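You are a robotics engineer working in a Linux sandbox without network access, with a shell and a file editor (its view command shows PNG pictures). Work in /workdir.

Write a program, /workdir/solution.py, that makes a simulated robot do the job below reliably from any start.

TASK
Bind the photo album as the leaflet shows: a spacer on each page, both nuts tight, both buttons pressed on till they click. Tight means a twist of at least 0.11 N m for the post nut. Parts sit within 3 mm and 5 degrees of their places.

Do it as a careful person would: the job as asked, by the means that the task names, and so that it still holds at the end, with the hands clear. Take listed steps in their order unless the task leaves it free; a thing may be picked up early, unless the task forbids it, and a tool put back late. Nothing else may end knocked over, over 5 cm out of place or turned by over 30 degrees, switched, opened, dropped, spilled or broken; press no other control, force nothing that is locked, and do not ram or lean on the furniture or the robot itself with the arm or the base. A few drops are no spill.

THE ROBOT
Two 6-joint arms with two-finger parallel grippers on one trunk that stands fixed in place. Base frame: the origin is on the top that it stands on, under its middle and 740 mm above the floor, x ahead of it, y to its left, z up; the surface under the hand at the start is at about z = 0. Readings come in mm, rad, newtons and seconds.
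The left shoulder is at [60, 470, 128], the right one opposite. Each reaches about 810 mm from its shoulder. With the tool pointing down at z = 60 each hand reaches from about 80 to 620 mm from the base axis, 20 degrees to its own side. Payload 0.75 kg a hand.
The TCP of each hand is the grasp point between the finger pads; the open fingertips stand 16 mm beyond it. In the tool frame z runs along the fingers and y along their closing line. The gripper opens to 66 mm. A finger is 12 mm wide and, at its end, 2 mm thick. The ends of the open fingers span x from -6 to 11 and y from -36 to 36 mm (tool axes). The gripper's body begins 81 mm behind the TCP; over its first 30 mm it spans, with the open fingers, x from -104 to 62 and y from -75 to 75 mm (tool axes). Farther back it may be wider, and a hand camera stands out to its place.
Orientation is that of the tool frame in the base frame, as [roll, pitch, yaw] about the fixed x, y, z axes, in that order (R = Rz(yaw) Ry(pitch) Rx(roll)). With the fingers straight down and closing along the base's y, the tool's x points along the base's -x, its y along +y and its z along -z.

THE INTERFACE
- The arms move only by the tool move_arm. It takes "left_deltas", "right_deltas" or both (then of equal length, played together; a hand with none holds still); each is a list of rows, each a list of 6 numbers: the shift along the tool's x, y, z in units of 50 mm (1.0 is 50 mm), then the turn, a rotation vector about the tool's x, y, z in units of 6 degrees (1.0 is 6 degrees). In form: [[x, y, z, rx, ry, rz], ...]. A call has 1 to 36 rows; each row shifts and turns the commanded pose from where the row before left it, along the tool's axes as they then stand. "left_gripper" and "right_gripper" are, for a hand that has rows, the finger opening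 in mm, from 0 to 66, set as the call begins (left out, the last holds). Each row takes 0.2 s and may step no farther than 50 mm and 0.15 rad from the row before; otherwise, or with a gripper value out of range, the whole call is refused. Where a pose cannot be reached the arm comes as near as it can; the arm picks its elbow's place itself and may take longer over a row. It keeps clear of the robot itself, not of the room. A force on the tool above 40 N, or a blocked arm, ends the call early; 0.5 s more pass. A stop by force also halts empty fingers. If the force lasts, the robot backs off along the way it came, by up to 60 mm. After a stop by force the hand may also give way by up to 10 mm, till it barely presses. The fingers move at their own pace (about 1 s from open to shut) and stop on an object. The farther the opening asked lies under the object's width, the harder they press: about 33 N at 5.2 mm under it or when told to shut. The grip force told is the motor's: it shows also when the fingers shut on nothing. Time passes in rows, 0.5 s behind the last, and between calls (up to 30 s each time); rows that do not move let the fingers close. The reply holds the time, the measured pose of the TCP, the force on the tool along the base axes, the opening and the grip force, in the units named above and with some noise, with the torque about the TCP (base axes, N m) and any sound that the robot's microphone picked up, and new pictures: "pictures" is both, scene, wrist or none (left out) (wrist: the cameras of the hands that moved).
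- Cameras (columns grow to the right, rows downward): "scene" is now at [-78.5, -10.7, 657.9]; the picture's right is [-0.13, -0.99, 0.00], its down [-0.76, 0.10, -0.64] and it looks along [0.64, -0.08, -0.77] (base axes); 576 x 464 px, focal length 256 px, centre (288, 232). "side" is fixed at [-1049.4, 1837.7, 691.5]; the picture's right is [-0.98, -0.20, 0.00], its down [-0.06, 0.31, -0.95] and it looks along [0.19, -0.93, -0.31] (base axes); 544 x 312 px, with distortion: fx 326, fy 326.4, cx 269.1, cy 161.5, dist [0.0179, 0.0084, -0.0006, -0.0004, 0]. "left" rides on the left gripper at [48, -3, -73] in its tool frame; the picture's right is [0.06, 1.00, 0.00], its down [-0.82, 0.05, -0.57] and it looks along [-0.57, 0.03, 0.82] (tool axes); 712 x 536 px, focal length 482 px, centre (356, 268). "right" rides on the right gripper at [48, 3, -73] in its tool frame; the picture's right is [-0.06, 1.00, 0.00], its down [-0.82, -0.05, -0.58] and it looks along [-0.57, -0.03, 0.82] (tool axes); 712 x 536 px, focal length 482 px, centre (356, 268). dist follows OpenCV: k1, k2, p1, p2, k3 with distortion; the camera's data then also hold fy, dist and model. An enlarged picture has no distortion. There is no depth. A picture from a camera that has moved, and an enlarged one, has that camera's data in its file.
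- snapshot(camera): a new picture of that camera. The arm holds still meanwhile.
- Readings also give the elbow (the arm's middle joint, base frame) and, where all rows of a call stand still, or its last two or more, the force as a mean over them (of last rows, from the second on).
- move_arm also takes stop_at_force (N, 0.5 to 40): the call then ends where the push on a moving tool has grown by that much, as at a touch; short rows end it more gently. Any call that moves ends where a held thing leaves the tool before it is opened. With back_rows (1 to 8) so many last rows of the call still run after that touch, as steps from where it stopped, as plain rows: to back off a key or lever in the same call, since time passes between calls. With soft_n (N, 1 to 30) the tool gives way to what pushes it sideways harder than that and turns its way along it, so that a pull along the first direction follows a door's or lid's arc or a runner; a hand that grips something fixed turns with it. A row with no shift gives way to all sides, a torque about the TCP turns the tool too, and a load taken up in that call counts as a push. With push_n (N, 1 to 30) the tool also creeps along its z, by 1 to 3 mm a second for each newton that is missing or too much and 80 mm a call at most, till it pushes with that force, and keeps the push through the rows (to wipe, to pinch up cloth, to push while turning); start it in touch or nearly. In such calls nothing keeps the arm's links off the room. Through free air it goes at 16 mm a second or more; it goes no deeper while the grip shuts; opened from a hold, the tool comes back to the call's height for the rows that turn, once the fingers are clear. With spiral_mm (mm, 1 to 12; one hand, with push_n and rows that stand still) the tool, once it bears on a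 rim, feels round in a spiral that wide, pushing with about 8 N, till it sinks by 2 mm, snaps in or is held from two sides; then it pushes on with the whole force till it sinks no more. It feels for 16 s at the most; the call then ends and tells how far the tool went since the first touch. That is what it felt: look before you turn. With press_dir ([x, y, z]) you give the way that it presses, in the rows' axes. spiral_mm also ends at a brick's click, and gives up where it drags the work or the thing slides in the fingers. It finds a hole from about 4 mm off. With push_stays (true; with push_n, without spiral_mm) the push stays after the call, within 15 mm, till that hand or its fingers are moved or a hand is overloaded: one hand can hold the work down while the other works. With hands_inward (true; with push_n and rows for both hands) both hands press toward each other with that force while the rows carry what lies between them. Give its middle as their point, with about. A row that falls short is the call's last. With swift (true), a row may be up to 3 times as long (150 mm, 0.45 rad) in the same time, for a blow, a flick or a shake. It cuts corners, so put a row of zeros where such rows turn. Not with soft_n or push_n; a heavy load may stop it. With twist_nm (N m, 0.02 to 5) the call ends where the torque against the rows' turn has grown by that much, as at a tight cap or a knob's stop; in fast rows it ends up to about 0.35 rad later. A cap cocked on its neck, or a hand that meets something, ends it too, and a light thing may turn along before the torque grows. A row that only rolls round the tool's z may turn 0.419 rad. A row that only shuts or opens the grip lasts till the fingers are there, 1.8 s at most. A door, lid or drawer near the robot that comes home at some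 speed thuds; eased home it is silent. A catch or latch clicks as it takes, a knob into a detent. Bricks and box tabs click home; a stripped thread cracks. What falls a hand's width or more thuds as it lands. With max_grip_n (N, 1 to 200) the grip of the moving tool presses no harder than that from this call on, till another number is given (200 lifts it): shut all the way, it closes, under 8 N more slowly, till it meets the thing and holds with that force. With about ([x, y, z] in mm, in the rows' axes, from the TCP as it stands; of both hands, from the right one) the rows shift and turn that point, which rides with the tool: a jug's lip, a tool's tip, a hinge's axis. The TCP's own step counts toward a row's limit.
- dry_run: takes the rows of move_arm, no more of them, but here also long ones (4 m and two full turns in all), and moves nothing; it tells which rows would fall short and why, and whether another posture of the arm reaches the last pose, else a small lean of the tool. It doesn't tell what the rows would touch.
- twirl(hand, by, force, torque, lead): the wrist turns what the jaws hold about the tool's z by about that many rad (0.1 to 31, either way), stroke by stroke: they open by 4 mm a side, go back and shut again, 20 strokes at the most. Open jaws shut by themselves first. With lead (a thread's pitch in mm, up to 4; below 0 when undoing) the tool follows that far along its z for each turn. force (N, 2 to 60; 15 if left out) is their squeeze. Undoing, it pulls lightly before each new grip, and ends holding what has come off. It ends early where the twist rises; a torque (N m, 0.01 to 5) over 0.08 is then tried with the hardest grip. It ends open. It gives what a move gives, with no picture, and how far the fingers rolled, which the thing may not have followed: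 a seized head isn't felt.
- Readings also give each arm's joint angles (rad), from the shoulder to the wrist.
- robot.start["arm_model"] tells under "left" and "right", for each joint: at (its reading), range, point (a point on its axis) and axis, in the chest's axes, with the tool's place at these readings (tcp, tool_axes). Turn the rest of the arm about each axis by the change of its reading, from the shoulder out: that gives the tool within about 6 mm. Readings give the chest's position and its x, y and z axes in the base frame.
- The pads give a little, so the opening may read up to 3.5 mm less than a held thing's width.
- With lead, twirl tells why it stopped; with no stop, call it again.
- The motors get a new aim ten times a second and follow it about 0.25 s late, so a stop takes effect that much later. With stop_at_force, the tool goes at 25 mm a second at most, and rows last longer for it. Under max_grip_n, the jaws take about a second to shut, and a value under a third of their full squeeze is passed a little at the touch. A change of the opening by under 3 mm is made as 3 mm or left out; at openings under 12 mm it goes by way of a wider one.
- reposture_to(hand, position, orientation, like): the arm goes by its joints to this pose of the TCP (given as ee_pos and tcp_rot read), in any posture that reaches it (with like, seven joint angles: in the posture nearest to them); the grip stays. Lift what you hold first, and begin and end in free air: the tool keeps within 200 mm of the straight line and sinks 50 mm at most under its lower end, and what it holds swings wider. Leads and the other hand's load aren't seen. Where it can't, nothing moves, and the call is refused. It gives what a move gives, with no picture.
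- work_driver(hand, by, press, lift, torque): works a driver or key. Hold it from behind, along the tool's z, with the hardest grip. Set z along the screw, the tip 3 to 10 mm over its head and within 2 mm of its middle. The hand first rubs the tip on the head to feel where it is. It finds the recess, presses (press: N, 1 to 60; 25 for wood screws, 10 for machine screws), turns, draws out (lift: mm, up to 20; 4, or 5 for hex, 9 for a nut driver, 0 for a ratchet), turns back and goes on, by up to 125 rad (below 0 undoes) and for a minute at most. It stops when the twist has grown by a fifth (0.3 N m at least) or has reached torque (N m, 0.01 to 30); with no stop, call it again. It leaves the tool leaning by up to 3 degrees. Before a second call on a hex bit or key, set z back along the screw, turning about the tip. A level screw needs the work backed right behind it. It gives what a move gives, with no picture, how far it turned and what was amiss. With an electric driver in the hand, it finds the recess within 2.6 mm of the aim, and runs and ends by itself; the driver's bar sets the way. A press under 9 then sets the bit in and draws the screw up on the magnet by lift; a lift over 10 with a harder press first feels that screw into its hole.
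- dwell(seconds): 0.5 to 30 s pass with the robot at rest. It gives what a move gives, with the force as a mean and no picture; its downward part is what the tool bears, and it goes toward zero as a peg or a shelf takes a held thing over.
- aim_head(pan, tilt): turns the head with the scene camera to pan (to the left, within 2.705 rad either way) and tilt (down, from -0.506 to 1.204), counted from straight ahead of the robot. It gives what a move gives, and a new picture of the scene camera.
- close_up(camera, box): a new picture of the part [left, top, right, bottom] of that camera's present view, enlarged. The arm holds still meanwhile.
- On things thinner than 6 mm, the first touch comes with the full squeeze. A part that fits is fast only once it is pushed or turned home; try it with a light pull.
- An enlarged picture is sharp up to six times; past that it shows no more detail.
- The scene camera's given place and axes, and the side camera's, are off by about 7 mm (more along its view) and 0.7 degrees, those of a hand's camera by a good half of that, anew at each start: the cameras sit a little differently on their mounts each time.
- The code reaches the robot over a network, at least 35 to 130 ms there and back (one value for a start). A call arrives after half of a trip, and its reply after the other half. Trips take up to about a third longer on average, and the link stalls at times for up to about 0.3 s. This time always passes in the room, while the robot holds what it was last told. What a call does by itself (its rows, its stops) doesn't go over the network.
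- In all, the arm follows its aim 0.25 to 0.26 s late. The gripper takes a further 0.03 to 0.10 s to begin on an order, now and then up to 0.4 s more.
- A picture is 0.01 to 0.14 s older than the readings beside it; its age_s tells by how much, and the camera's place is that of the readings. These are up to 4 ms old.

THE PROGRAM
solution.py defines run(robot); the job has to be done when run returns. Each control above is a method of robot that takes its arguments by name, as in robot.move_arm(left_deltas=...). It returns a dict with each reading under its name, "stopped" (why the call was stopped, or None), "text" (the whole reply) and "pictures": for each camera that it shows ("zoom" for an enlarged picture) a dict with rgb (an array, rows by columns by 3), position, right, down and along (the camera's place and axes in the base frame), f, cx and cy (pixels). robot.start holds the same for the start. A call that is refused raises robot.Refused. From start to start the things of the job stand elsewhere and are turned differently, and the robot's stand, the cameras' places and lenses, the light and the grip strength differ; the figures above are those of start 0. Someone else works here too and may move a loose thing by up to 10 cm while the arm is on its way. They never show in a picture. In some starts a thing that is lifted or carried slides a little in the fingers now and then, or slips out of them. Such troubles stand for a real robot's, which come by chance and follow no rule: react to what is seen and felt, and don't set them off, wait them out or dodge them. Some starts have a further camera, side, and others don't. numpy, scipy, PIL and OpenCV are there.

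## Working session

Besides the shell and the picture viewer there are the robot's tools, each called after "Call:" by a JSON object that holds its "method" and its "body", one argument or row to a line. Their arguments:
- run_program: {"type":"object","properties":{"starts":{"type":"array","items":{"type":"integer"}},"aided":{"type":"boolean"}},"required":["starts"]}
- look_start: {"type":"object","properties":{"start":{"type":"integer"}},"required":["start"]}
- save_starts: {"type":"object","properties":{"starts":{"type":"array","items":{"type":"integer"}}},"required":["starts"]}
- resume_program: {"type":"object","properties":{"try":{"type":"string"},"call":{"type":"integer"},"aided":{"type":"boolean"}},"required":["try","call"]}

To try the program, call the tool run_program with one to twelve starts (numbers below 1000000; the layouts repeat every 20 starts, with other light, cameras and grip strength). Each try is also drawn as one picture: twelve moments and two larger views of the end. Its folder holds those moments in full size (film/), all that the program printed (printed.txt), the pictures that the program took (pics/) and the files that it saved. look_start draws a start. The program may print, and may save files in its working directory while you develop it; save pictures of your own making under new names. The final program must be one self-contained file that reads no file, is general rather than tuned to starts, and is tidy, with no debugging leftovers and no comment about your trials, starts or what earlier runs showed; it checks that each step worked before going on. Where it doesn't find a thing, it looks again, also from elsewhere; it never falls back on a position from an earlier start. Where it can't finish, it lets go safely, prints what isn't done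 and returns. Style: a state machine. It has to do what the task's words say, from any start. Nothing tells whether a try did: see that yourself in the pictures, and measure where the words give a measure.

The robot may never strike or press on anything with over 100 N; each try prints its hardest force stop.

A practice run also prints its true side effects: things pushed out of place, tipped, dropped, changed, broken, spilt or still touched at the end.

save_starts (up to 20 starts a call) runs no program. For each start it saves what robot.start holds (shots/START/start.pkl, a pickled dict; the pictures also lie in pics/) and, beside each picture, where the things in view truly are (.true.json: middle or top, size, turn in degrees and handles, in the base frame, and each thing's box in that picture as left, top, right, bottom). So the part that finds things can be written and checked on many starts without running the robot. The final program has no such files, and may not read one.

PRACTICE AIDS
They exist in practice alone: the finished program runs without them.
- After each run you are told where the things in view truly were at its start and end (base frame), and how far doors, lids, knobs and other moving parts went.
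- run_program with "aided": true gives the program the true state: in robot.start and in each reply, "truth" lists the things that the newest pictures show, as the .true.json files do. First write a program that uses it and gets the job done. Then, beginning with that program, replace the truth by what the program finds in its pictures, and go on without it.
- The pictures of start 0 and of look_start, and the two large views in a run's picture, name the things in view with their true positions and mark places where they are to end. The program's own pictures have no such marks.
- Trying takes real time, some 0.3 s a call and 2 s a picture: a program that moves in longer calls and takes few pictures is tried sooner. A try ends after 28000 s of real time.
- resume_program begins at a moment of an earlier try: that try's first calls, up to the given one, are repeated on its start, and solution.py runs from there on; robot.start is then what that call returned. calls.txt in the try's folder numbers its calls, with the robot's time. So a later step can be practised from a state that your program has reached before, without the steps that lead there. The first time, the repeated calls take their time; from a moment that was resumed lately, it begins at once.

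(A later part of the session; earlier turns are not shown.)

```bash
cd /workdir; wc -l src/*; cat src/10_geom* src/40_body* src/50_arm*
```

```text
  107 src/10_geom.py
  114 src/20_shapes.py
  195 src/30_vision.py
   82 src/40_body.py
  229 src/50_arm.py
  250 src/60_scout.py
  378 src/70_binder.py
 1355 total
"""Binds the photo album: pages and spacers, the front cover, two nuts and two buttons.

Lengths are in mm and angles in rad. A pose is a 4 x 4 matrix in the base frame.
"""
import itertools
from dataclasses import dataclass
from enum import Enum, auto

import cv2
import numpy as np
from numpy.linalg import inv, norm
from scipy.ndimage import gaussian_filter1d
from scipy.optimize import least_squares
from scipy.spatial.transform import Rotation

DEG = np.pi / 180
UP = np.array([0.0, 0.0, 1.0])


class Setback(Exception):
    """A step has not worked."""


class OutOfReach(Setback):
    def __init__(self, hand):
        super().__init__('a place is out of the reach of the %s hand' % hand)


# ---------------------------------------------------------------- poses

def pose_of(position=(0, 0, 0), rotation=np.eye(3)):
    pose = np.eye(4)
    pose[:3, :3], pose[:3, 3] = rotation, position
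    return pose


def rotation_of(vector):
    return cv2.Rodrigues(np.asarray(vector, float))[0]


def rotvec_of(rotation):
    return Rotation.from_matrix(rotation[:3, :3]).as_rotvec()


def shift(x=0, y=0, z=0):
    return pose_of((x, y, z))


def turn(x=0, y=0, z=0):
    return pose_of(rotation=rotation_of((x, y, z)))


def step_pose(step):
    """The pose of six numbers: a shift and a rotation vector."""
    return pose_of(step[:3], rotation_of(step[3:]))


def step_between(a, b):
    """The six numbers that lead from pose a to pose b, in the axes of a."""
    relative = inv(a) @ b
    return np.r_[relative[:3, 3], rotvec_of(relative)]


def apply(pose, points):
    return np.asarray(points, float) @ pose[:3, :3].T + pose[:3, 3]


def nearest_rotation(matrix):
    u, _, vt = np.linalg.svd(matrix)
    return u @ vt


def level(position, yaw=0.0):
    """The pose of a thing that lies flat."""
    return pose_of(position) @ turn(z=yaw)


def pointing_down(position, yaw):
    """The pose of a tool with its fingers straight down and its x along the given bearing."""
    return level(position, yaw) @ np.diag([1.0, -1.0, -1.0, 1.0])


def yaw_of(pose):
    return np.arctan2(pose[1, 0], pose[0, 0])


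def tilt_of(pose):
    return np.arccos(np.clip(pose[2, 2], -1, 1))


def wrapped(angle):
    return (angle + np.pi) % (2 * np.pi) - np.pi


def levelled(pose):
    return level(pose[:3, 3], yaw_of(pose))


def apart(a, b):
    """How far two poses lie from each other, seen from above."""
    return norm(a[:2, 3] - b[:2, 3])


def spread(across, height, tilt, yaw):
    """Standard deviations of the six numbers of a step."""
    return np.array([across, across, height, tilt * DEG, tilt * DEG, yaw * DEG], float)


# ---------------------------------------------------------------- what the arm's readings mean

JOINTS = [0, 1, 3, 4, 5, 6]


class Chain:
    """The arm's kinematics as its readings have them."""

    def __init__(self, start, hand):
        model = start['arm_model'][hand]
        chest = pose_of(start['chest position'], nearest_rotation(np.array(start['chest axes'], float).T))
        self.zero, self.limits = np.array(model['at'])[JOINTS], np.array(model['range'])[JOINTS]
        self.points = apply(chest, np.array(model['point'])[JOINTS])
        axes = np.array(model['axis'])[JOINTS] @ chest[:3, :3].T
        self.axes = axes / norm(axes, axis=1)[:, None]
        self.tool = chest @ pose_of(model['tcp'], nearest_rotation(np.array(model['tool_axes']).T))

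    def forward(self, angles):
        """The tool's pose, and the points and axes of the joints."""
        pose, points, axes = np.eye(4), [], []
        for point, axis, angle in zip(self.points, self.axes, angles - self.zero):
            points.append(apply(pose, point))
            axes.append(pose[:3, :3] @ axis)
            rotation = rotation_of(axis * angle)
            pose = pose @ pose_of(point - rotation @ point, rotation)
        return pose @ self.tool, np.array(points), np.array(axes)

    def inverse(self, goal, angles, forward=None):
        """The joint angles, near the given ones, that bring the tool to the goal; None if there are none."""
        for _ in range(40):
            pose, points, axes = (forward or self.forward)(angles)
            jacobian = np.r_[np.cross(axes, pose[:3, 3] - points).T, axes.T]
            error = np.r_[goal[:3, 3] - pose[:3, 3], rotvec_of(goal[:3, :3] @ pose[:3, :3].T)]
            change = np.linalg.lstsq(jacobian, error, rcond=None)[0]
            if abs(change).max() < 1e-6:
                return angles
            angles = angles + change * min(1.0, 0.3 / abs(change).max())
        return None


class Calibration:
    """Where the fingers and the camera truly are at given readings.

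    Its numbers are the joints' offsets (6), their sag under weight (4), the error of the camera's
    mount (6) and of the arm's foot (5).
    """
    PRIOR = np.r_[0.03, 0.008, 0.01, 0.05, 0.035, 0.04, [0.003] * 4, [5.0] * 3, [0.005] * 3, 15.0, 15.0, 1.5, 0.004, 0.004]

    def __init__(self, chain, mount):
        self.chain, self.nominal_mount = chain, mount
        self.numbers = np.zeros(len(self.PRIOR))

    def forward(self, angles):
        pose, points, axes = self.chain.forward(angles)
        levers = np.cross(axes, apply(pose, (0, 0, -120)) - points)[1:5, 2] / (-400, -300, -80, -80)
        errors = self.numbers[:6] + np.r_[0, self.numbers[6:10] * levers, 0]
        foot = self.chain.points[0]
        moved = pose_of(foot) @ step_pose(np.r_[self.numbers[16:21], 0]) @ pose_of(-foot)
        pose, points, axes = self.chain.forward(angles + errors)
        return moved @ pose, points, axes

    def tool(self, angles):
        return self.forward(angles)[0]

    @property
    def mount(self):
        return step_pose(self.numbers[10:16]) @ self.nominal_mount

    def camera(self, angles):
        return self.tool(angles) @ self.mount

    def fit(self, records, album):
        """Fits the numbers to sightings of the back cover, which lies at the pose album; tells each one's misfit."""
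        def residuals(scaled):
            self.numbers = scaled * self.PRIOR
            return np.concatenate([scaled] + [weight @ step_between(self.camera(angles) @ seen, album)
                                              for angles, seen, weight in records])

        result = least_squares(residuals, self.numbers / self.PRIOR, loss='soft_l1', f_scale=3)
        return norm(residuals(result.x)[len(result.x):].reshape(-1, 6), axis=1)


# ---------------------------------------------------------------- one arm

PLAY = np.array([4.5, 12.0, 7.0, 2.5, 1.5, 3.5]) * 1e-3     # half of each joint's dead band from friction
PAD = np.array([2.5, 0.0, 16.0])    # between the fingertips, in the tool frame
OPEN = 66.0
WRIST = 200.0       # from the wrist's middle to the TCP
SAFE_Z = 110.0      # at this height the hand clears all that lies on the table
TOUCH = 6.0         # N upward on the tool that is more than friction
STILL = np.zeros(6)
ROW_UNITS = np.repeat([50, 6 * DEG], 3)
FINGER = np.array([(-3, -0.5, 17.5), (10, -0.5, 17.5), (10, 3, 17.5), (-6, 0, -2), (13, 0, -2), (-24, 4.5, -50),
                   (27, 4, -50), (27, 45, -40), (-24, 70, -55)])    # a finger's hull, from its pad


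def steps_along(poses):
    return np.array([step_between(a, b) for a, b in zip(poses, poses[1:])])


class Arm:
    """Moves one hand to true poses, against the lag and friction of its joints."""

    def __init__(self, robot, hand):
        self.robot, self.hand = robot, hand
        self.side = 1 if hand == 'left' else -1
        self.chain = Chain(robot.start, hand)
        self.foot = self.chain.points[0]
        self.clicks = 0
        self.take(robot.start)
        self.command = self.read_pose
        self.calibration = Calibration(self.chain, inv(self.read_pose) @ camera_pose(robot.start['pictures'][hand]))
        self.bias, self.cast, self.parked = np.zeros(6), np.zeros(3), False

    def take(self, reply):
        """Takes the readings of a reply."""
        self.reply = reply
        rotation = Rotation.from_euler('xyz', reply[self.hand + '_tcp_rot']).as_matrix()
        self.read_pose = pose_of(reply[self.hand + '_ee_pos'], rotation)
        coarse = np.array(reply[self.hand + '_joint angles'])[JOINTS]
        fine = self.chain.inverse(self.read_pose, coarse)
        self.angles = coarse if fine is None else fine
        self.width, self.squeeze = reply[self.hand + '_gripper_width'], reply[self.hand + '_gripper_force']
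        self.touches = reply[self.hand + '_wrist_force'][2] > TOUCH
        self.clicks += any(sound in str(reply.get('heard')) for sound in ('snap', 'click'))

    @property
    def pose(self):
        return self.calibration.tool(self.angles)

    @property
    def twist(self):
        """How far the tool can roll forward before its wrist stands in the middle."""
        return self.side * self.angles[5]

    def holds(self, width):
        return self.squeeze > 3 and abs(self.width - width + 1) < 3.5

    def bearing(self, pose):
        return np.arctan2(pose[1, 3] - self.foot[1], pose[0, 3] - self.foot[0])

    def distance(self, pose):
        return norm(pose[:2, 3] - self.foot[:2])

    def twist_at(self, pose):
        return wrapped(yaw_of(pose) - self.bearing(pose) - np.pi)

    def upright(self, position, twist=0.0):
        """The pose with the fingers straight down at this position; untwisted, the camera looks outward."""
        return pointing_down(position, self.bearing(pose_of(position)) + np.pi + twist)

    def around(self, bearing, distance, z, lean=0.0):
        """A pose told from the arm's foot; the bearing counts toward the arm's own side."""
        way = self.side * bearing
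        return self.upright(np.r_[self.foot[:2] + distance * np.array([np.cos(way), np.sin(way)]), z]) @ turn(y=lean)

    def angles_for(self, goal):
        """The readings at which the tool is truly at the goal; None if it is out of easy reach."""
        seed = np.array([-self.side * self.bearing(goal), 0.4, 1.3, 0, 1.44, self.side * self.twist_at(goal)])
        angles = self.chain.inverse(goal, seed, self.calibration.forward)
        margin = np.array([0.1, 0.05, 0.22, 0.1, 0.08, 0.12])
        low, high = self.chain.limits[:, 0] + margin, self.chain.limits[:, 1] - margin
        return angles if angles is not None and np.all((low < angles) & (angles < high)) else None

    def reaches(self, goal):
        return self.angles_for(goal) is not None

    def raised(self, pose, z=SAFE_Z):
        """The pose brought up to the height z, or as far toward it as the arm reaches."""
        poses = (shift(z=rise) @ pose for rise in np.arange(z - pose[2, 3], 0, -8))
        return next((pose for pose in poses if self.reaches(pose)), pose)

    def waypoints(self, start, end, count):
        """Poses from start to end that swing round the arm's foot, with the wrist inside its range."""
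        def polar(pose):
            twist = rotvec_of(inv(self.upright(pose[:3, 3])) @ pose)
            return np.r_[self.side * self.bearing(pose), self.distance(pose), pose[2, 3], twist]

        a, b = polar(start), polar(end)
        shares = np.arange(count + 1) / count
        shares = 0.5 * shares + 0.25 * (1 - np.cos(np.pi * shares))
        return [self.around(*point[:3]) @ turn(*point[3:]) for point in a + shares[:, None] * (b - a)]

    def clears(self, *goals):
        """Whether the hand can go through these poses without meeting the robot's own body."""
        poses = [self.command]
        for goal in goals:
            angles = self.angles_for(goal)
            if angles is None:
                return False
            poses += self.waypoints(poses[-1], self.chain.forward(angles)[0], 6)[1:]
        reply = self.robot.dry_run(**{self.hand + '_deltas': (steps_along(poses) / ROW_UNITS).tolist()})
        return 'fall short' not in reply['text']

    def play(self, steps, grip=None, **options):
        """Plays steps of the commanded pose; tells why the robot stopped early, or None."""
        self.parked = False
        if grip is not None:
            options[self.hand + '_gripper'] = float(np.clip(grip, 0, OPEN))
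        for first in range(0, len(steps), 36):
            part = np.asarray(steps[first:first + 36], float)
            self.take(self.robot.move_arm(**{self.hand + '_deltas': (part / ROW_UNITS).tolist()}, **options))
            if self.reply['stopped'] or 'out of reach' in self.reply['text']:
                self.anchor()
                return self.reply['stopped'] or 'out of reach'
            for step in part:
                self.command = self.command @ step_pose(step)
        return None

    def anchor(self):
        """Reckons the commanded pose anew, after the robot has changed it by itself."""
        measured = 'commanded pose is now the measured' in self.reply['text']
        self.command = self.read_pose if measured else self.chain.forward(self.angles + self.bias)[0]

    def glide(self, goal, pace=40.0, rest=0, **options):
        """Goes straight to the goal through free air, and learns from where the joints come to rest."""
        before, angles = self.angles, self.angles_for(goal)
        if angles is None:
            raise OutOfReach(self.hand)
        way = np.sign(angles - before) * (abs(angles - before) > 6e-4)
        aim = angles + self.bias + 0.85 * way * PLAY
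        for count in itertools.count(1):
            steps = steps_along(self.waypoints(self.command, self.chain.forward(aim)[0], count))
            if norm(steps[:, :3], axis=1).max() <= pace and norm(steps[:, 3:], axis=1).max() <= 0.145:
                break
        stopped = self.play(list(steps) + [STILL] * rest, **options)
        if stopped:
            raise OutOfReach(self.hand) if stopped == 'out of reach' else Setback(stopped)
        lag = aim - self.angles
        moved = way * (self.angles - before) > 1.5e-3
        self.bias += 0.6 * moved * (lag - way * PLAY - self.bias)
        self.bias += 0.8 * (np.clip(self.bias, lag - PLAY, lag + PLAY) - self.bias)

    def move(self, goal, grip=None, **options):
        """Goes to the goal; by way of the safe height, unless it is close by."""
        if apart(self.pose, goal) > 25 or abs(self.twist_at(goal) - self.twist) > 0.4:
            if self.pose[2, 3] < SAFE_Z - 25:
                self.glide(self.raised(self.pose), pace=25)
            if goal[2, 3] < SAFE_Z - 25:
                self.glide(self.raised(goal), grip=grip)
                options.setdefault('pace', 20)
        self.glide(goal, grip=grip, **options)

    def park(self):
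        if not self.parked:
            self.move(pointing_down((250, self.side * 330, 190), np.pi))
            self.parked = True

    def sink(self, goal, point, depth, gain=0.5):
        """One step of a steady descent, which also steers the point of the tool over its place at the goal.

        No big joint has to reverse for this: what is amiss across the arm is taken out by the wrist.
        """
        outward = turn(z=self.bearing(self.pose))
        along, across, _ = -self.offset(goal, point) @ outward[:3, :3]
        wrist = pose_of(apply(self.command, (0, 0, -WRIST)))
        swing = turn(*outward[:3, 0] * across / WRIST) @ turn(z=gain * wrapped(yaw_of(goal) - yaw_of(self.pose)))
        end = pose_of(apply(outward, (gain * along, 0, -depth))) @ wrist @ swing @ inv(wrist) @ self.command
        count = max(1, round(depth / 3.5))
        stopped = self.play([step_between(self.command, end) / count] * count)
        if stopped:
            raise Setback(stopped)

    def descend(self, goal, point, slack):
        """Comes down on the goal from above, until the point is within slack of its height or the tool touches."""
        for count in range(16):
            height = self.offset(goal, point)[2]
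            if height < slack or (count and self.touches):
                break
            self.sink(goal, point, np.clip(height / 2.5, 3.0, 7.0), 0.5 if count else 0.9)

    def withdraw(self, height, grip=None):
        """Lifts the tool out of a touch, until it has risen by the height."""
        start = self.pose[2, 3]
        up = np.r_[self.command[2, :3], 0, 0, 0]
        steps = [STILL] * (grip is not None) + [up * (height / 2 + 5)] * 2
        for _ in range(6):
            self.play(steps, grip)
            if self.pose[2, 3] > start + height:
                break
            steps, grip = [up * 8], None
        self.anchor()

    def roll(self, angle, pace=0.41, **options):
        """Turns the tool about its z; tells why the robot stopped early, or None."""
        count = int(abs(angle) / pace) + 1
        return self.play([(0, 0, 0, 0, 0, angle / count)] * count, **options)

    def grip(self, opening):
        self.play([STILL] * 4, opening)

    def offset(self, goal, points):
        """How points of the tool frame lie from their places at the goal."""
        return apply(self.pose, points) - apply(goal, points)

    def look(self, goal=None, **options):
        """A view from the goal, or from as near to it as the arm comes."""
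        try:
            if goal is None:
                self.play([STILL] * 2, pictures='wrist', **options)
            else:
                self.move(goal, rest=2, pictures='wrist', **options)
        except OutOfReach:
            self.play([STILL] * 2, pictures='wrist')
        if self.hand not in (self.reply.get('pictures') or {}):
            self.take(self.robot.snapshot(camera=self.hand))
        view = View(self.reply['pictures'][self.hand], self.calibration.camera(self.angles), self.cast)
        for side in (1, -1):
            view.hide(apply(self.pose, (FINGER + (0, self.width / 2, 0)) * (1, side, 1)))
        return view
```

```bash
cd /workdir; cat src/70_binder*
```

```text
# ---------------------------------------------------------------- the job

class State(Enum):
    CALIBRATE = auto()      # find the album and learn the arms' errors from it
    SURVEY = auto()         # look over the table
    LOCATE = auto()         # find the part whose turn it is
    PICK = auto()
    SET_DOWN = auto()       # lay it down again, for the other hand or for a better grip
    THREAD = auto()         # bring it onto its posts or its stud
    LOWER = auto()          # slide a sheet down the posts and let go
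    RUN_DOWN = auto()       # turn a nut until it bears
    TIGHTEN = auto()
    PRESS = auto()          # press a held button on
    PUSH = auto()           # push down with the fingertips what stands too high
    CHECK = auto()          # look whether the part is where it belongs
    RECOVER = auto()
    FINISH = auto()
    DONE = auto()


MOST_SETBACKS = 8           # for one part
STROKE = 2.75               # the wrist turns a nut from this twist to its opposite
TORQUES = (0.17, 0.17, 0.13)    # N m at which a nut counts as tight; the last is for a grip that slips at the others
# Ways in which a sheet may have slid in the fingers, and a nut or a button.
SHEET_SLIDES = [shift(x, 0, z) @ turn(y=pitch * DEG) for pitch, z in ((0, 0), (4, 0), (-4, 0), (0, -4), (9, 0), (-9, 0))
                for x in (0, 7, -7)]
ROUND_SLIDES = [shift(x, 0, z) for z in (0, -4, 4) for x in (0, 4, -4)]


class Binder(Scout):
    """The state machine: each state is a method of its name that gives the next state."""

    def __init__(self, robot):
        super().__init__(robot)
        self.todo = leaflet()
        self.held = None        # the part's pose in the tool frame, while it is carried
        self.view = None        # the last view of the part before it is taken
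        self.setbacks = self.slips = 0

    @property
    def part(self):
        return self.todo[0]

    @property
    def seat(self):
        return self.album @ self.part.seat

    def run(self):
        state = State.CALIBRATE
        while state is not State.DONE:
            D('==', state.name, self.part.name if self.todo else '', 'clock', self.arm.reply['clock'])  #D
            try:
                state = getattr(self, state.name.lower())()
            except (Setback, self.robot.Refused) as setback:
                print('%s, %s: %s' % (self.part.name, state.name.lower(), setback))
                D('SETBACK', setback)  #D
                self.setbacks += 1
                state = State.RECOVER if self.setbacks <= MOST_SETBACKS + 2 else State.FINISH

    def calibrate(self):
        self.find_album()
        self.face_posts([self.calibrate_arm(arm) for arm in self.arms[::-1]])
        return State.SURVEY

    def survey(self):
        self.sweep()
        return State.LOCATE

    def locate(self):
        self.view = self.find(self.part) if self.setbacks <= MOST_SETBACKS else None
        return State.FINISH if self.view is None else State.PICK

    # ------------------------------------------------------------ taking and carrying

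    def round_grasp(self):
        """The best tool pose for a nut or a button: the fingers come down on bare ground and clear the robot."""
        arm, part = self.arm, self.part
        shape, place, tilt = part.shape, part.place, tilt_of(part.place)
        hub = apply(place, (0, 0, -5 if shape is NUT else -2))
        outward = arm.bearing(place) + np.pi
        if tilt > 8 * DEG:
            way = np.arctan2(place[1, 2], place[0, 2])
            options = [(way + flip, sign * lean) for flip, sign in ((0, -1), (np.pi, 1))
                       for lean in (min(tilt, 20 * DEG), 0, -15 * DEG)]
        else:
            options = [(outward + twist, 0) for twist in np.arange(-2.7, 2.8, 0.3)]
            options += [(outward + twist, lean * DEG) for lean in (15, 22, 30) for twist in (0, 0.4, -0.4)]
        grasps = [pointing_down(hub, yaw) @ turn(y=lean) @ shift(*(3.5 * UP - PAD)) for yaw, lean in options]
        patch = [(x, side * (shape.width / 2 + y), 0) for x in range(-9, 10, 3) for y in range(4, 13, 2) for side in (1, -1)]
        ground = np.array([apply(level(hub * (1, 1, 0) + UP * max(place[2, 3] - shape.height, 0), yaw), patch) for yaw, _ in options])
        costs = clutter(self.view, ground) * (tilt <= 8 * DEG)
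        for index, grasp in enumerate(grasps):
            costs[index] += 0.02 * abs(arm.twist_at(grasp)) + 1.5 * np.arccos(np.clip(-grasp[:3, 2] @ place[:3, 2], -1, 1))
            costs[index] += 0.3 * sum(abs(np.sin(yaw_of(grasp) - yaw)) < 0.5 for yaw in part.grasps)
        for index in np.argsort(costs):
            if arm.reaches(grasps[index]) and arm.clears(arm.raised(grasps[index]), grasps[index]):
                D('grasp', costs, index, np.degrees(options[index]))  #D
                part.grasps += (yaw_of(grasps[index]),)
                return grasps[index]
        raise OutOfReach(arm.hand)

    def pick(self):
        arm, part, shape = self.arm, self.part, self.part.shape
        if shape.round:
            grasp = self.round_grasp()
            arm.move(arm.raised(grasp), grip=shape.width + 14)
            arm.move(shift(z=24) @ grasp, pace=20)
        else:
            grasp = self.sheet_grasp(arm, shape, part.place)
        arm.descend(grasp, PAD, 1.2)
        D('down', arm.offset(grasp, PAD), arm.touches)  #D
        if arm.offset(grasp, PAD)[2] > (2.5 if shape.round else 3.2 + shape.height):
            raise Setback('the fingers do not come down beside it')
        arm.grip(shape.width - (4.5 if shape.round else 3.5))
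        D('shut', arm.width, arm.squeeze, arm.offset(grasp, PAD))  #D
        if not arm.holds(shape.width):
            raise Setback('the fingers have not taken it')
        self.held, slant = inv(arm.pose) @ part.place, 0.0
        if shape.round:
            slant = np.arctan2(-self.held[0, 2], -self.held[2, 2])
            self.held = shift(self.held[0, 3], 0, self.held[2, 3]) @ turn(y=slant) @ pointing_down((0, 0, 0), 0)
        arm.glide(shift(z=20) @ grasp, pace=8)
        arm.glide(arm.raised(grasp), pace=25)
        part.grasps = ()
        return State.SET_DOWN if shape.round and (abs(slant) > 6 * DEG or arm is not self.arm_for(part)) else State.THREAD

    def inspect_held(self, goal=None):
        """Sees how the part sits in the fingers, from the goal if one is given; gives the view."""
        arm, part, shape = self.arm, self.part, self.part.shape
        view = arm.look(goal, pace=12) if goal is not None else arm.look()
        if not arm.holds(shape.width):
            raise Setback('it has left the fingers')
        guess = arm.pose @ self.held
        if shape.round:
            fit = best_fit([view], shape, part.colour, [guess @ slide for slide in ROUND_SLIDES], spread(2, 2, 0.3, 1), 2.5)
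            fit.pose = pose_of(fit.pose[:3, 3], guess[:3, :3])
        else:
            pivot = shift(*apply(inv(self.held), PAD))
            fit = best_fit([view], shape, part.colour, [guess @ pivot @ slide @ inv(pivot) for slide in SHEET_SLIDES],
                           spread(3, 2, 3, 2), 3)
        D('held', fit.support, fit.count, fit.keys, fmt(step_between(guess, fit.pose)), arm.width, arm.squeeze)  #D
        if not (fit.sure(0.55, 15) if shape.round else fit.sure(0.55, 35) and fit.keys > 0.2):
            raise Setback('it is not seen in the fingers')
        self.held = inv(arm.pose) @ fit.pose
        view.hide(apply(fit.pose, shape.points))
        return view

    def set_down(self):
        """A sheet goes back to where it lay, a nut or a button onto the table between the hands."""
        arm, part, shape = self.arm, self.part, self.part.shape
        foot = apply(self.held, (0, 0, -shape.height))
        if shape.round:
            spot = self.free_spot()
            lean = np.clip(np.arctan2(self.held[0, 2], -self.held[2, 2]), -30 * DEG, 30 * DEG)
            goals = [arm.upright(spot, twist) @ turn(y=lean) @ shift(*-foot) for twist in (0, 1.5, -1.5, 2.6)]
            goal = next((goal for goal in goals if arm.reaches(goal) and arm.reaches(shift(z=50) @ goal)), goals[0])
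            part.place = level(spot + UP * shape.height)
        else:
            goal = part.place @ inv(self.held)
        arm.move(arm.raised(goal))
        arm.move(shift(z=24) @ goal, pace=20)
        arm.descend(goal, foot, 0.5)
        D('set', arm.offset(goal, foot), arm.touches)  #D
        self.let_go(30)
        return State.LOCATE

    def let_go(self, rise):
        self.held = None
        self.arm.withdraw(rise, self.part.shape.width + 13)

    # ------------------------------------------------------------ mounting

    def sight_cover(self):
        """Takes the album's place anew from its front cover, before a nut or a button goes on."""
        cover = self.mounted[2 * len(PAGE_COLOURS)]
        goal = self.along(self.arm, self.album, (75, self.part.seat[1, 3] / 2, 105))
        self.arm.move(goal)
        fit = fit_shape([self.inspect_held()], COVER, cover.colour, self.album @ cover.seat, spread(2, 0.5, 0.3, 1), 3)
        D('cover', fit.support, fit.count, fit.keys, fmt(step_between(self.album @ cover.seat, fit.pose)))  #D
        if fit.sure(0.65, 35):
            self.follow_album(cover, fit.pose, 1.0)

    def thread(self):
        arm, part, shape = self.arm, self.part, self.part.shape
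        if shape.round:
            self.sight_cover()
        tips = STUD_Z if shape is BUTTON else POST_Z
        on_tips = shift(z=tips + shape.height - self.seat[2, 3]) @ self.seat
        if shape.round:
            ways = [on_tips @ turn(z=way + np.pi / 2 * (shape is BUTTON)) for way in (0, np.pi)]
            on_tips = min(ways, key=lambda pose: abs(arm.twist_at(pose)))
        arm.move(shift(z=36) @ on_tips @ inv(self.held))
        arm.clicks = 0
        for _ in range(8):
            before = apply(self.held, shape.holes)
            self.inspect_held(shift(z=17) @ on_tips @ inv(self.held))
            goal, holes = on_tips @ inv(self.held), apply(self.held, shape.holes)
            if abs(holes - before).max() > 3:
                continue
            arm.descend(shift(z=2) @ goal, holes.mean(0), 1.5)
            D('  above', arm.offset(goal, holes).ravel())  #D
            for _ in range(5):
                arm.sink(goal, holes.mean(0), 3.0)
                D('  push', arm.offset(goal, holes).ravel(), arm.reply[arm.hand + '_wrist_force'])  #D
                if arm.touches or arm.offset(goal, holes)[:, 2].max() < -3:
                    break
            self.inspect_held()
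            offsets = apply(arm.pose @ self.held, shape.holes) - apply(on_tips, shape.holes)
            D('  holes', offsets.ravel())  #D
            if (offsets[:, 2].max() < -2 or shape is BUTTON and arm.clicks) and abs(offsets[:, :2]).max() < 3:
                return {NUT: State.RUN_DOWN, BUTTON: State.PRESS}.get(shape, State.LOWER)
            D('STALL')  #D
            arm.withdraw(6)
        raise Setback('it does not go on')

    def lower(self):
        arm, shape = self.arm, self.part.shape
        goal, middle = self.seat @ inv(self.held), apply(self.held, shape.holes.mean(0))
        clearance = 5.5 if shape is SPACER else 2.5     # the fingertips stay above the pile and its photos
        goal = shift(z=max(0, self.seat[2, 3] - shape.height + clearance - apply(goal, PAD)[2])) @ goal
        arm.descend(goal, middle, 2.0)
        D('lowered', arm.offset(goal, middle), arm.touches)  #D
        self.part.place = self.seat
        self.let_go(25)
        return State.CHECK

    def grip_nut(self):
        """Lets go of the nut, rolls the wrist back and grips it hard again."""
        arm = self.arm
        self.part.place = self.seat
        self.let_go(5)
        arm.roll(arm.twist - STROKE - 0.05)
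        for _ in range(4):
            goal = pointing_down(np.r_[self.seat[:2, 3], COVER_Z + 5.5], yaw_of(arm.pose)) @ shift(*-PAD)
            if arm.offset(goal, PAD)[2] < 5.5 or norm(arm.offset(goal, PAD)[:2]) > 3:
                arm.glide(shift(z=11) @ goal)
            arm.descend(goal, PAD, 1.5)
            offset = arm.offset(goal, PAD)
            D('  regrip', offset, arm.touches)  #D
            if norm(offset[:2]) < 2 and -3.5 < offset[2] < 2:
                arm.grip(0)
                if not arm.holds(NUT.width - 1):
                    raise Setback('the fingers have not taken it')
                return
            arm.withdraw(5)
        raise Setback('the fingers do not come down beside it')

    def turn_nut(self, angle, pace, torque):
        """Turns the nut with a light push; tells whether it has resisted with that torque."""
        stopped = self.arm.roll(angle, pace, twist_nm=torque, push_n=3, about=[PAD[0], 0, 0])
        D('  turned', self.arm.twist, torque, self.arm.reply[self.arm.hand + '_wrist_torque'], self.arm.width, self.arm.squeeze, apply(self.arm.pose, PAD) - self.seat[:3, 3])  #D
        if stopped and 'torque' not in stopped:
            raise Setback(stopped)
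        return bool(stopped)

    def run_down(self):
        for _ in range(12):
            self.grip_nut()
            if self.turn_nut(self.arm.twist + STROKE, 0.3, 0.11):
                return State.TIGHTEN
        raise Setback('it turns and turns')

    def tighten(self):
        """From a fresh grip, a slow turn measures the twist like a torque wrench."""
        self.grip_nut()
        self.part.fast = self.turn_nut(0.7, 0.05, TORQUES[min(self.slips, len(TORQUES) - 1)])
        if self.part.fast:
            self.let_go(20)
            return State.CHECK
        self.slips += 1
        if self.slips > 2 * len(TORQUES):
            raise Setback('it does not get tight')
        return State.RUN_DOWN

    def press_until_click(self, grip):
        for force in (14, 26):
            if not self.arm.clicks:
                self.arm.play([STILL] * 10, grip, push_n=force)
                D('  pressed', force, apply(self.arm.pose, PAD) - self.seat[:3, 3], self.arm.reply[self.arm.hand + '_wrist_force'], self.arm.clicks)  #D
        self.part.fast = self.part.fast or self.arm.clicks > 0

    def press(self):
        self.held, self.part.place = None, self.seat
        self.press_until_click(0)
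        self.let_go(20)
        return State.CHECK

    def push(self):
        arm, part, shape = self.arm, self.part, self.part.shape
        ends = apply(part.place, shape.holes)
        spot = ends.mean(0) + (ends[ends[:, 2].argmax()] - ends.mean(0)) / 2
        goal = pointing_down(np.r_[spot[:2], self.seat[2, 3]], yaw_of(self.along(arm, self.album, (0, 0, 0)))) @ shift(*-PAD)
        part.pushes += 1
        arm.move(shift(z=part.place[2, 3] - self.seat[2, 3] + 22) @ goal, grip=0)
        arm.descend(goal, PAD, 1.5)
        if shape is BUTTON:
            self.press_until_click(None)
        arm.withdraw(25)
        return State.CHECK

    # ------------------------------------------------------------ checking

    def sight_seat(self):
        """The part as it is seen on its posts or its stud, or None."""
        part, shape = self.part, self.part.shape
        arm = self.use(self.arm_for(part)) if shape.round else self.arm
        if shape.round:
            guesses, sigma = [shift(z=z) @ self.seat for z in (0, 4)], spread(1, 3, 0.5, 1)
            positions = [(abs(part.seat[0, 3]) + 12, part.seat[1, 3], z) for z in (72, 95)]
        else:
            guesses = [shift(z=z) @ self.seat @ turn(y=pitch * DEG) for z in np.arange(0, POST_Z - self.seat[2, 3] + 5, 6)
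                       for pitch in (0, 4, -4)]
            sigma, positions = spread(2, 3, 3, 1), [(x, part.seat[1, 3], z + part.seat[2, 3]) for x, z in ((63, 88), (80, 115))]
        for position in positions:
            view = arm.look(self.along(arm, self.album, position), grip=OPEN)
            fit = best_fit([view], shape, part.colour, guesses, sigma, 3)
            D('seat', fit.support, fit.count, fit.keys, fit.colour, fmt(step_between(self.seat, fit.pose)))  #D
            if self.believes(part, fit) and apart(fit.pose, self.seat) < 3 + shape.round:
                return fit.pose
        return None

    def check(self):
        part, shape = self.part, self.part.shape
        if self.setbacks > MOST_SETBACKS:
            return State.FINISH
        pose = self.sight_seat()
        if pose is None and not part.fast:
            return State.LOCATE
        part.place = pose = self.seat if pose is None else pose
        high = (apply(pose, shape.holes) - apply(self.seat, shape.holes))[:, 2].max()
        if apply(pose, shape.holes)[:, 2].max() > POST_Z - 1.5:
            self.setbacks += 1
            return State.LOCATE
        if shape is NUT and (not part.fast or high > 2):
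            self.setbacks += 1
            return State.RUN_DOWN
        if part.pushes < 2 and (not part.fast if shape is BUTTON else high > 4):
            return State.PUSH
        if shape is BUTTON and not part.fast and high > 1:
            raise Setback('it has not clicked')
        if not shape.round:
            self.follow_album(part, pose, 0.5)
        self.mounted.append(self.todo.pop(0))
        self.setbacks = self.slips = 0
        return State.LOCATE if self.todo else State.FINISH

    def recover(self):
        arm, part = self.arm, self.part
        if not self.views:
            return State.CALIBRATE
        if self.held is not None:
            if arm.holds(part.shape.width):
                arm.withdraw(25)
                return State.SET_DOWN
            lost = arm.pose @ self.held
            part.place = level(np.r_[lost[:2, 3], BOARD_Z + part.shape.height], yaw_of(lost))
        self.held = None
        arm.withdraw(25, max(arm.width, part.shape.width) + 10)
        return State.CHECK

    def finish(self):
        """Lets go of what is still held and takes both hands away."""
        try:
            if self.held is not None and self.arm.holds(self.part.shape.width):
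                self.arm.descend(shift(z=-self.arm.pose[2, 3]) @ self.arm.pose, PAD, 0.0)
                self.let_go(30)
            for arm in sorted(self.arms, key=lambda arm: arm is not self.arm):
                self.use(arm).park()
        except (Setback, self.robot.Refused) as setback:
            print('The hands may not be clear: %s' % setback)
        print('Not done: %s.' % ', '.join(part.name for part in self.todo) if self.todo else 'The album is bound.')
        return State.DONE


def run(robot):
    Binder(robot).run()
```

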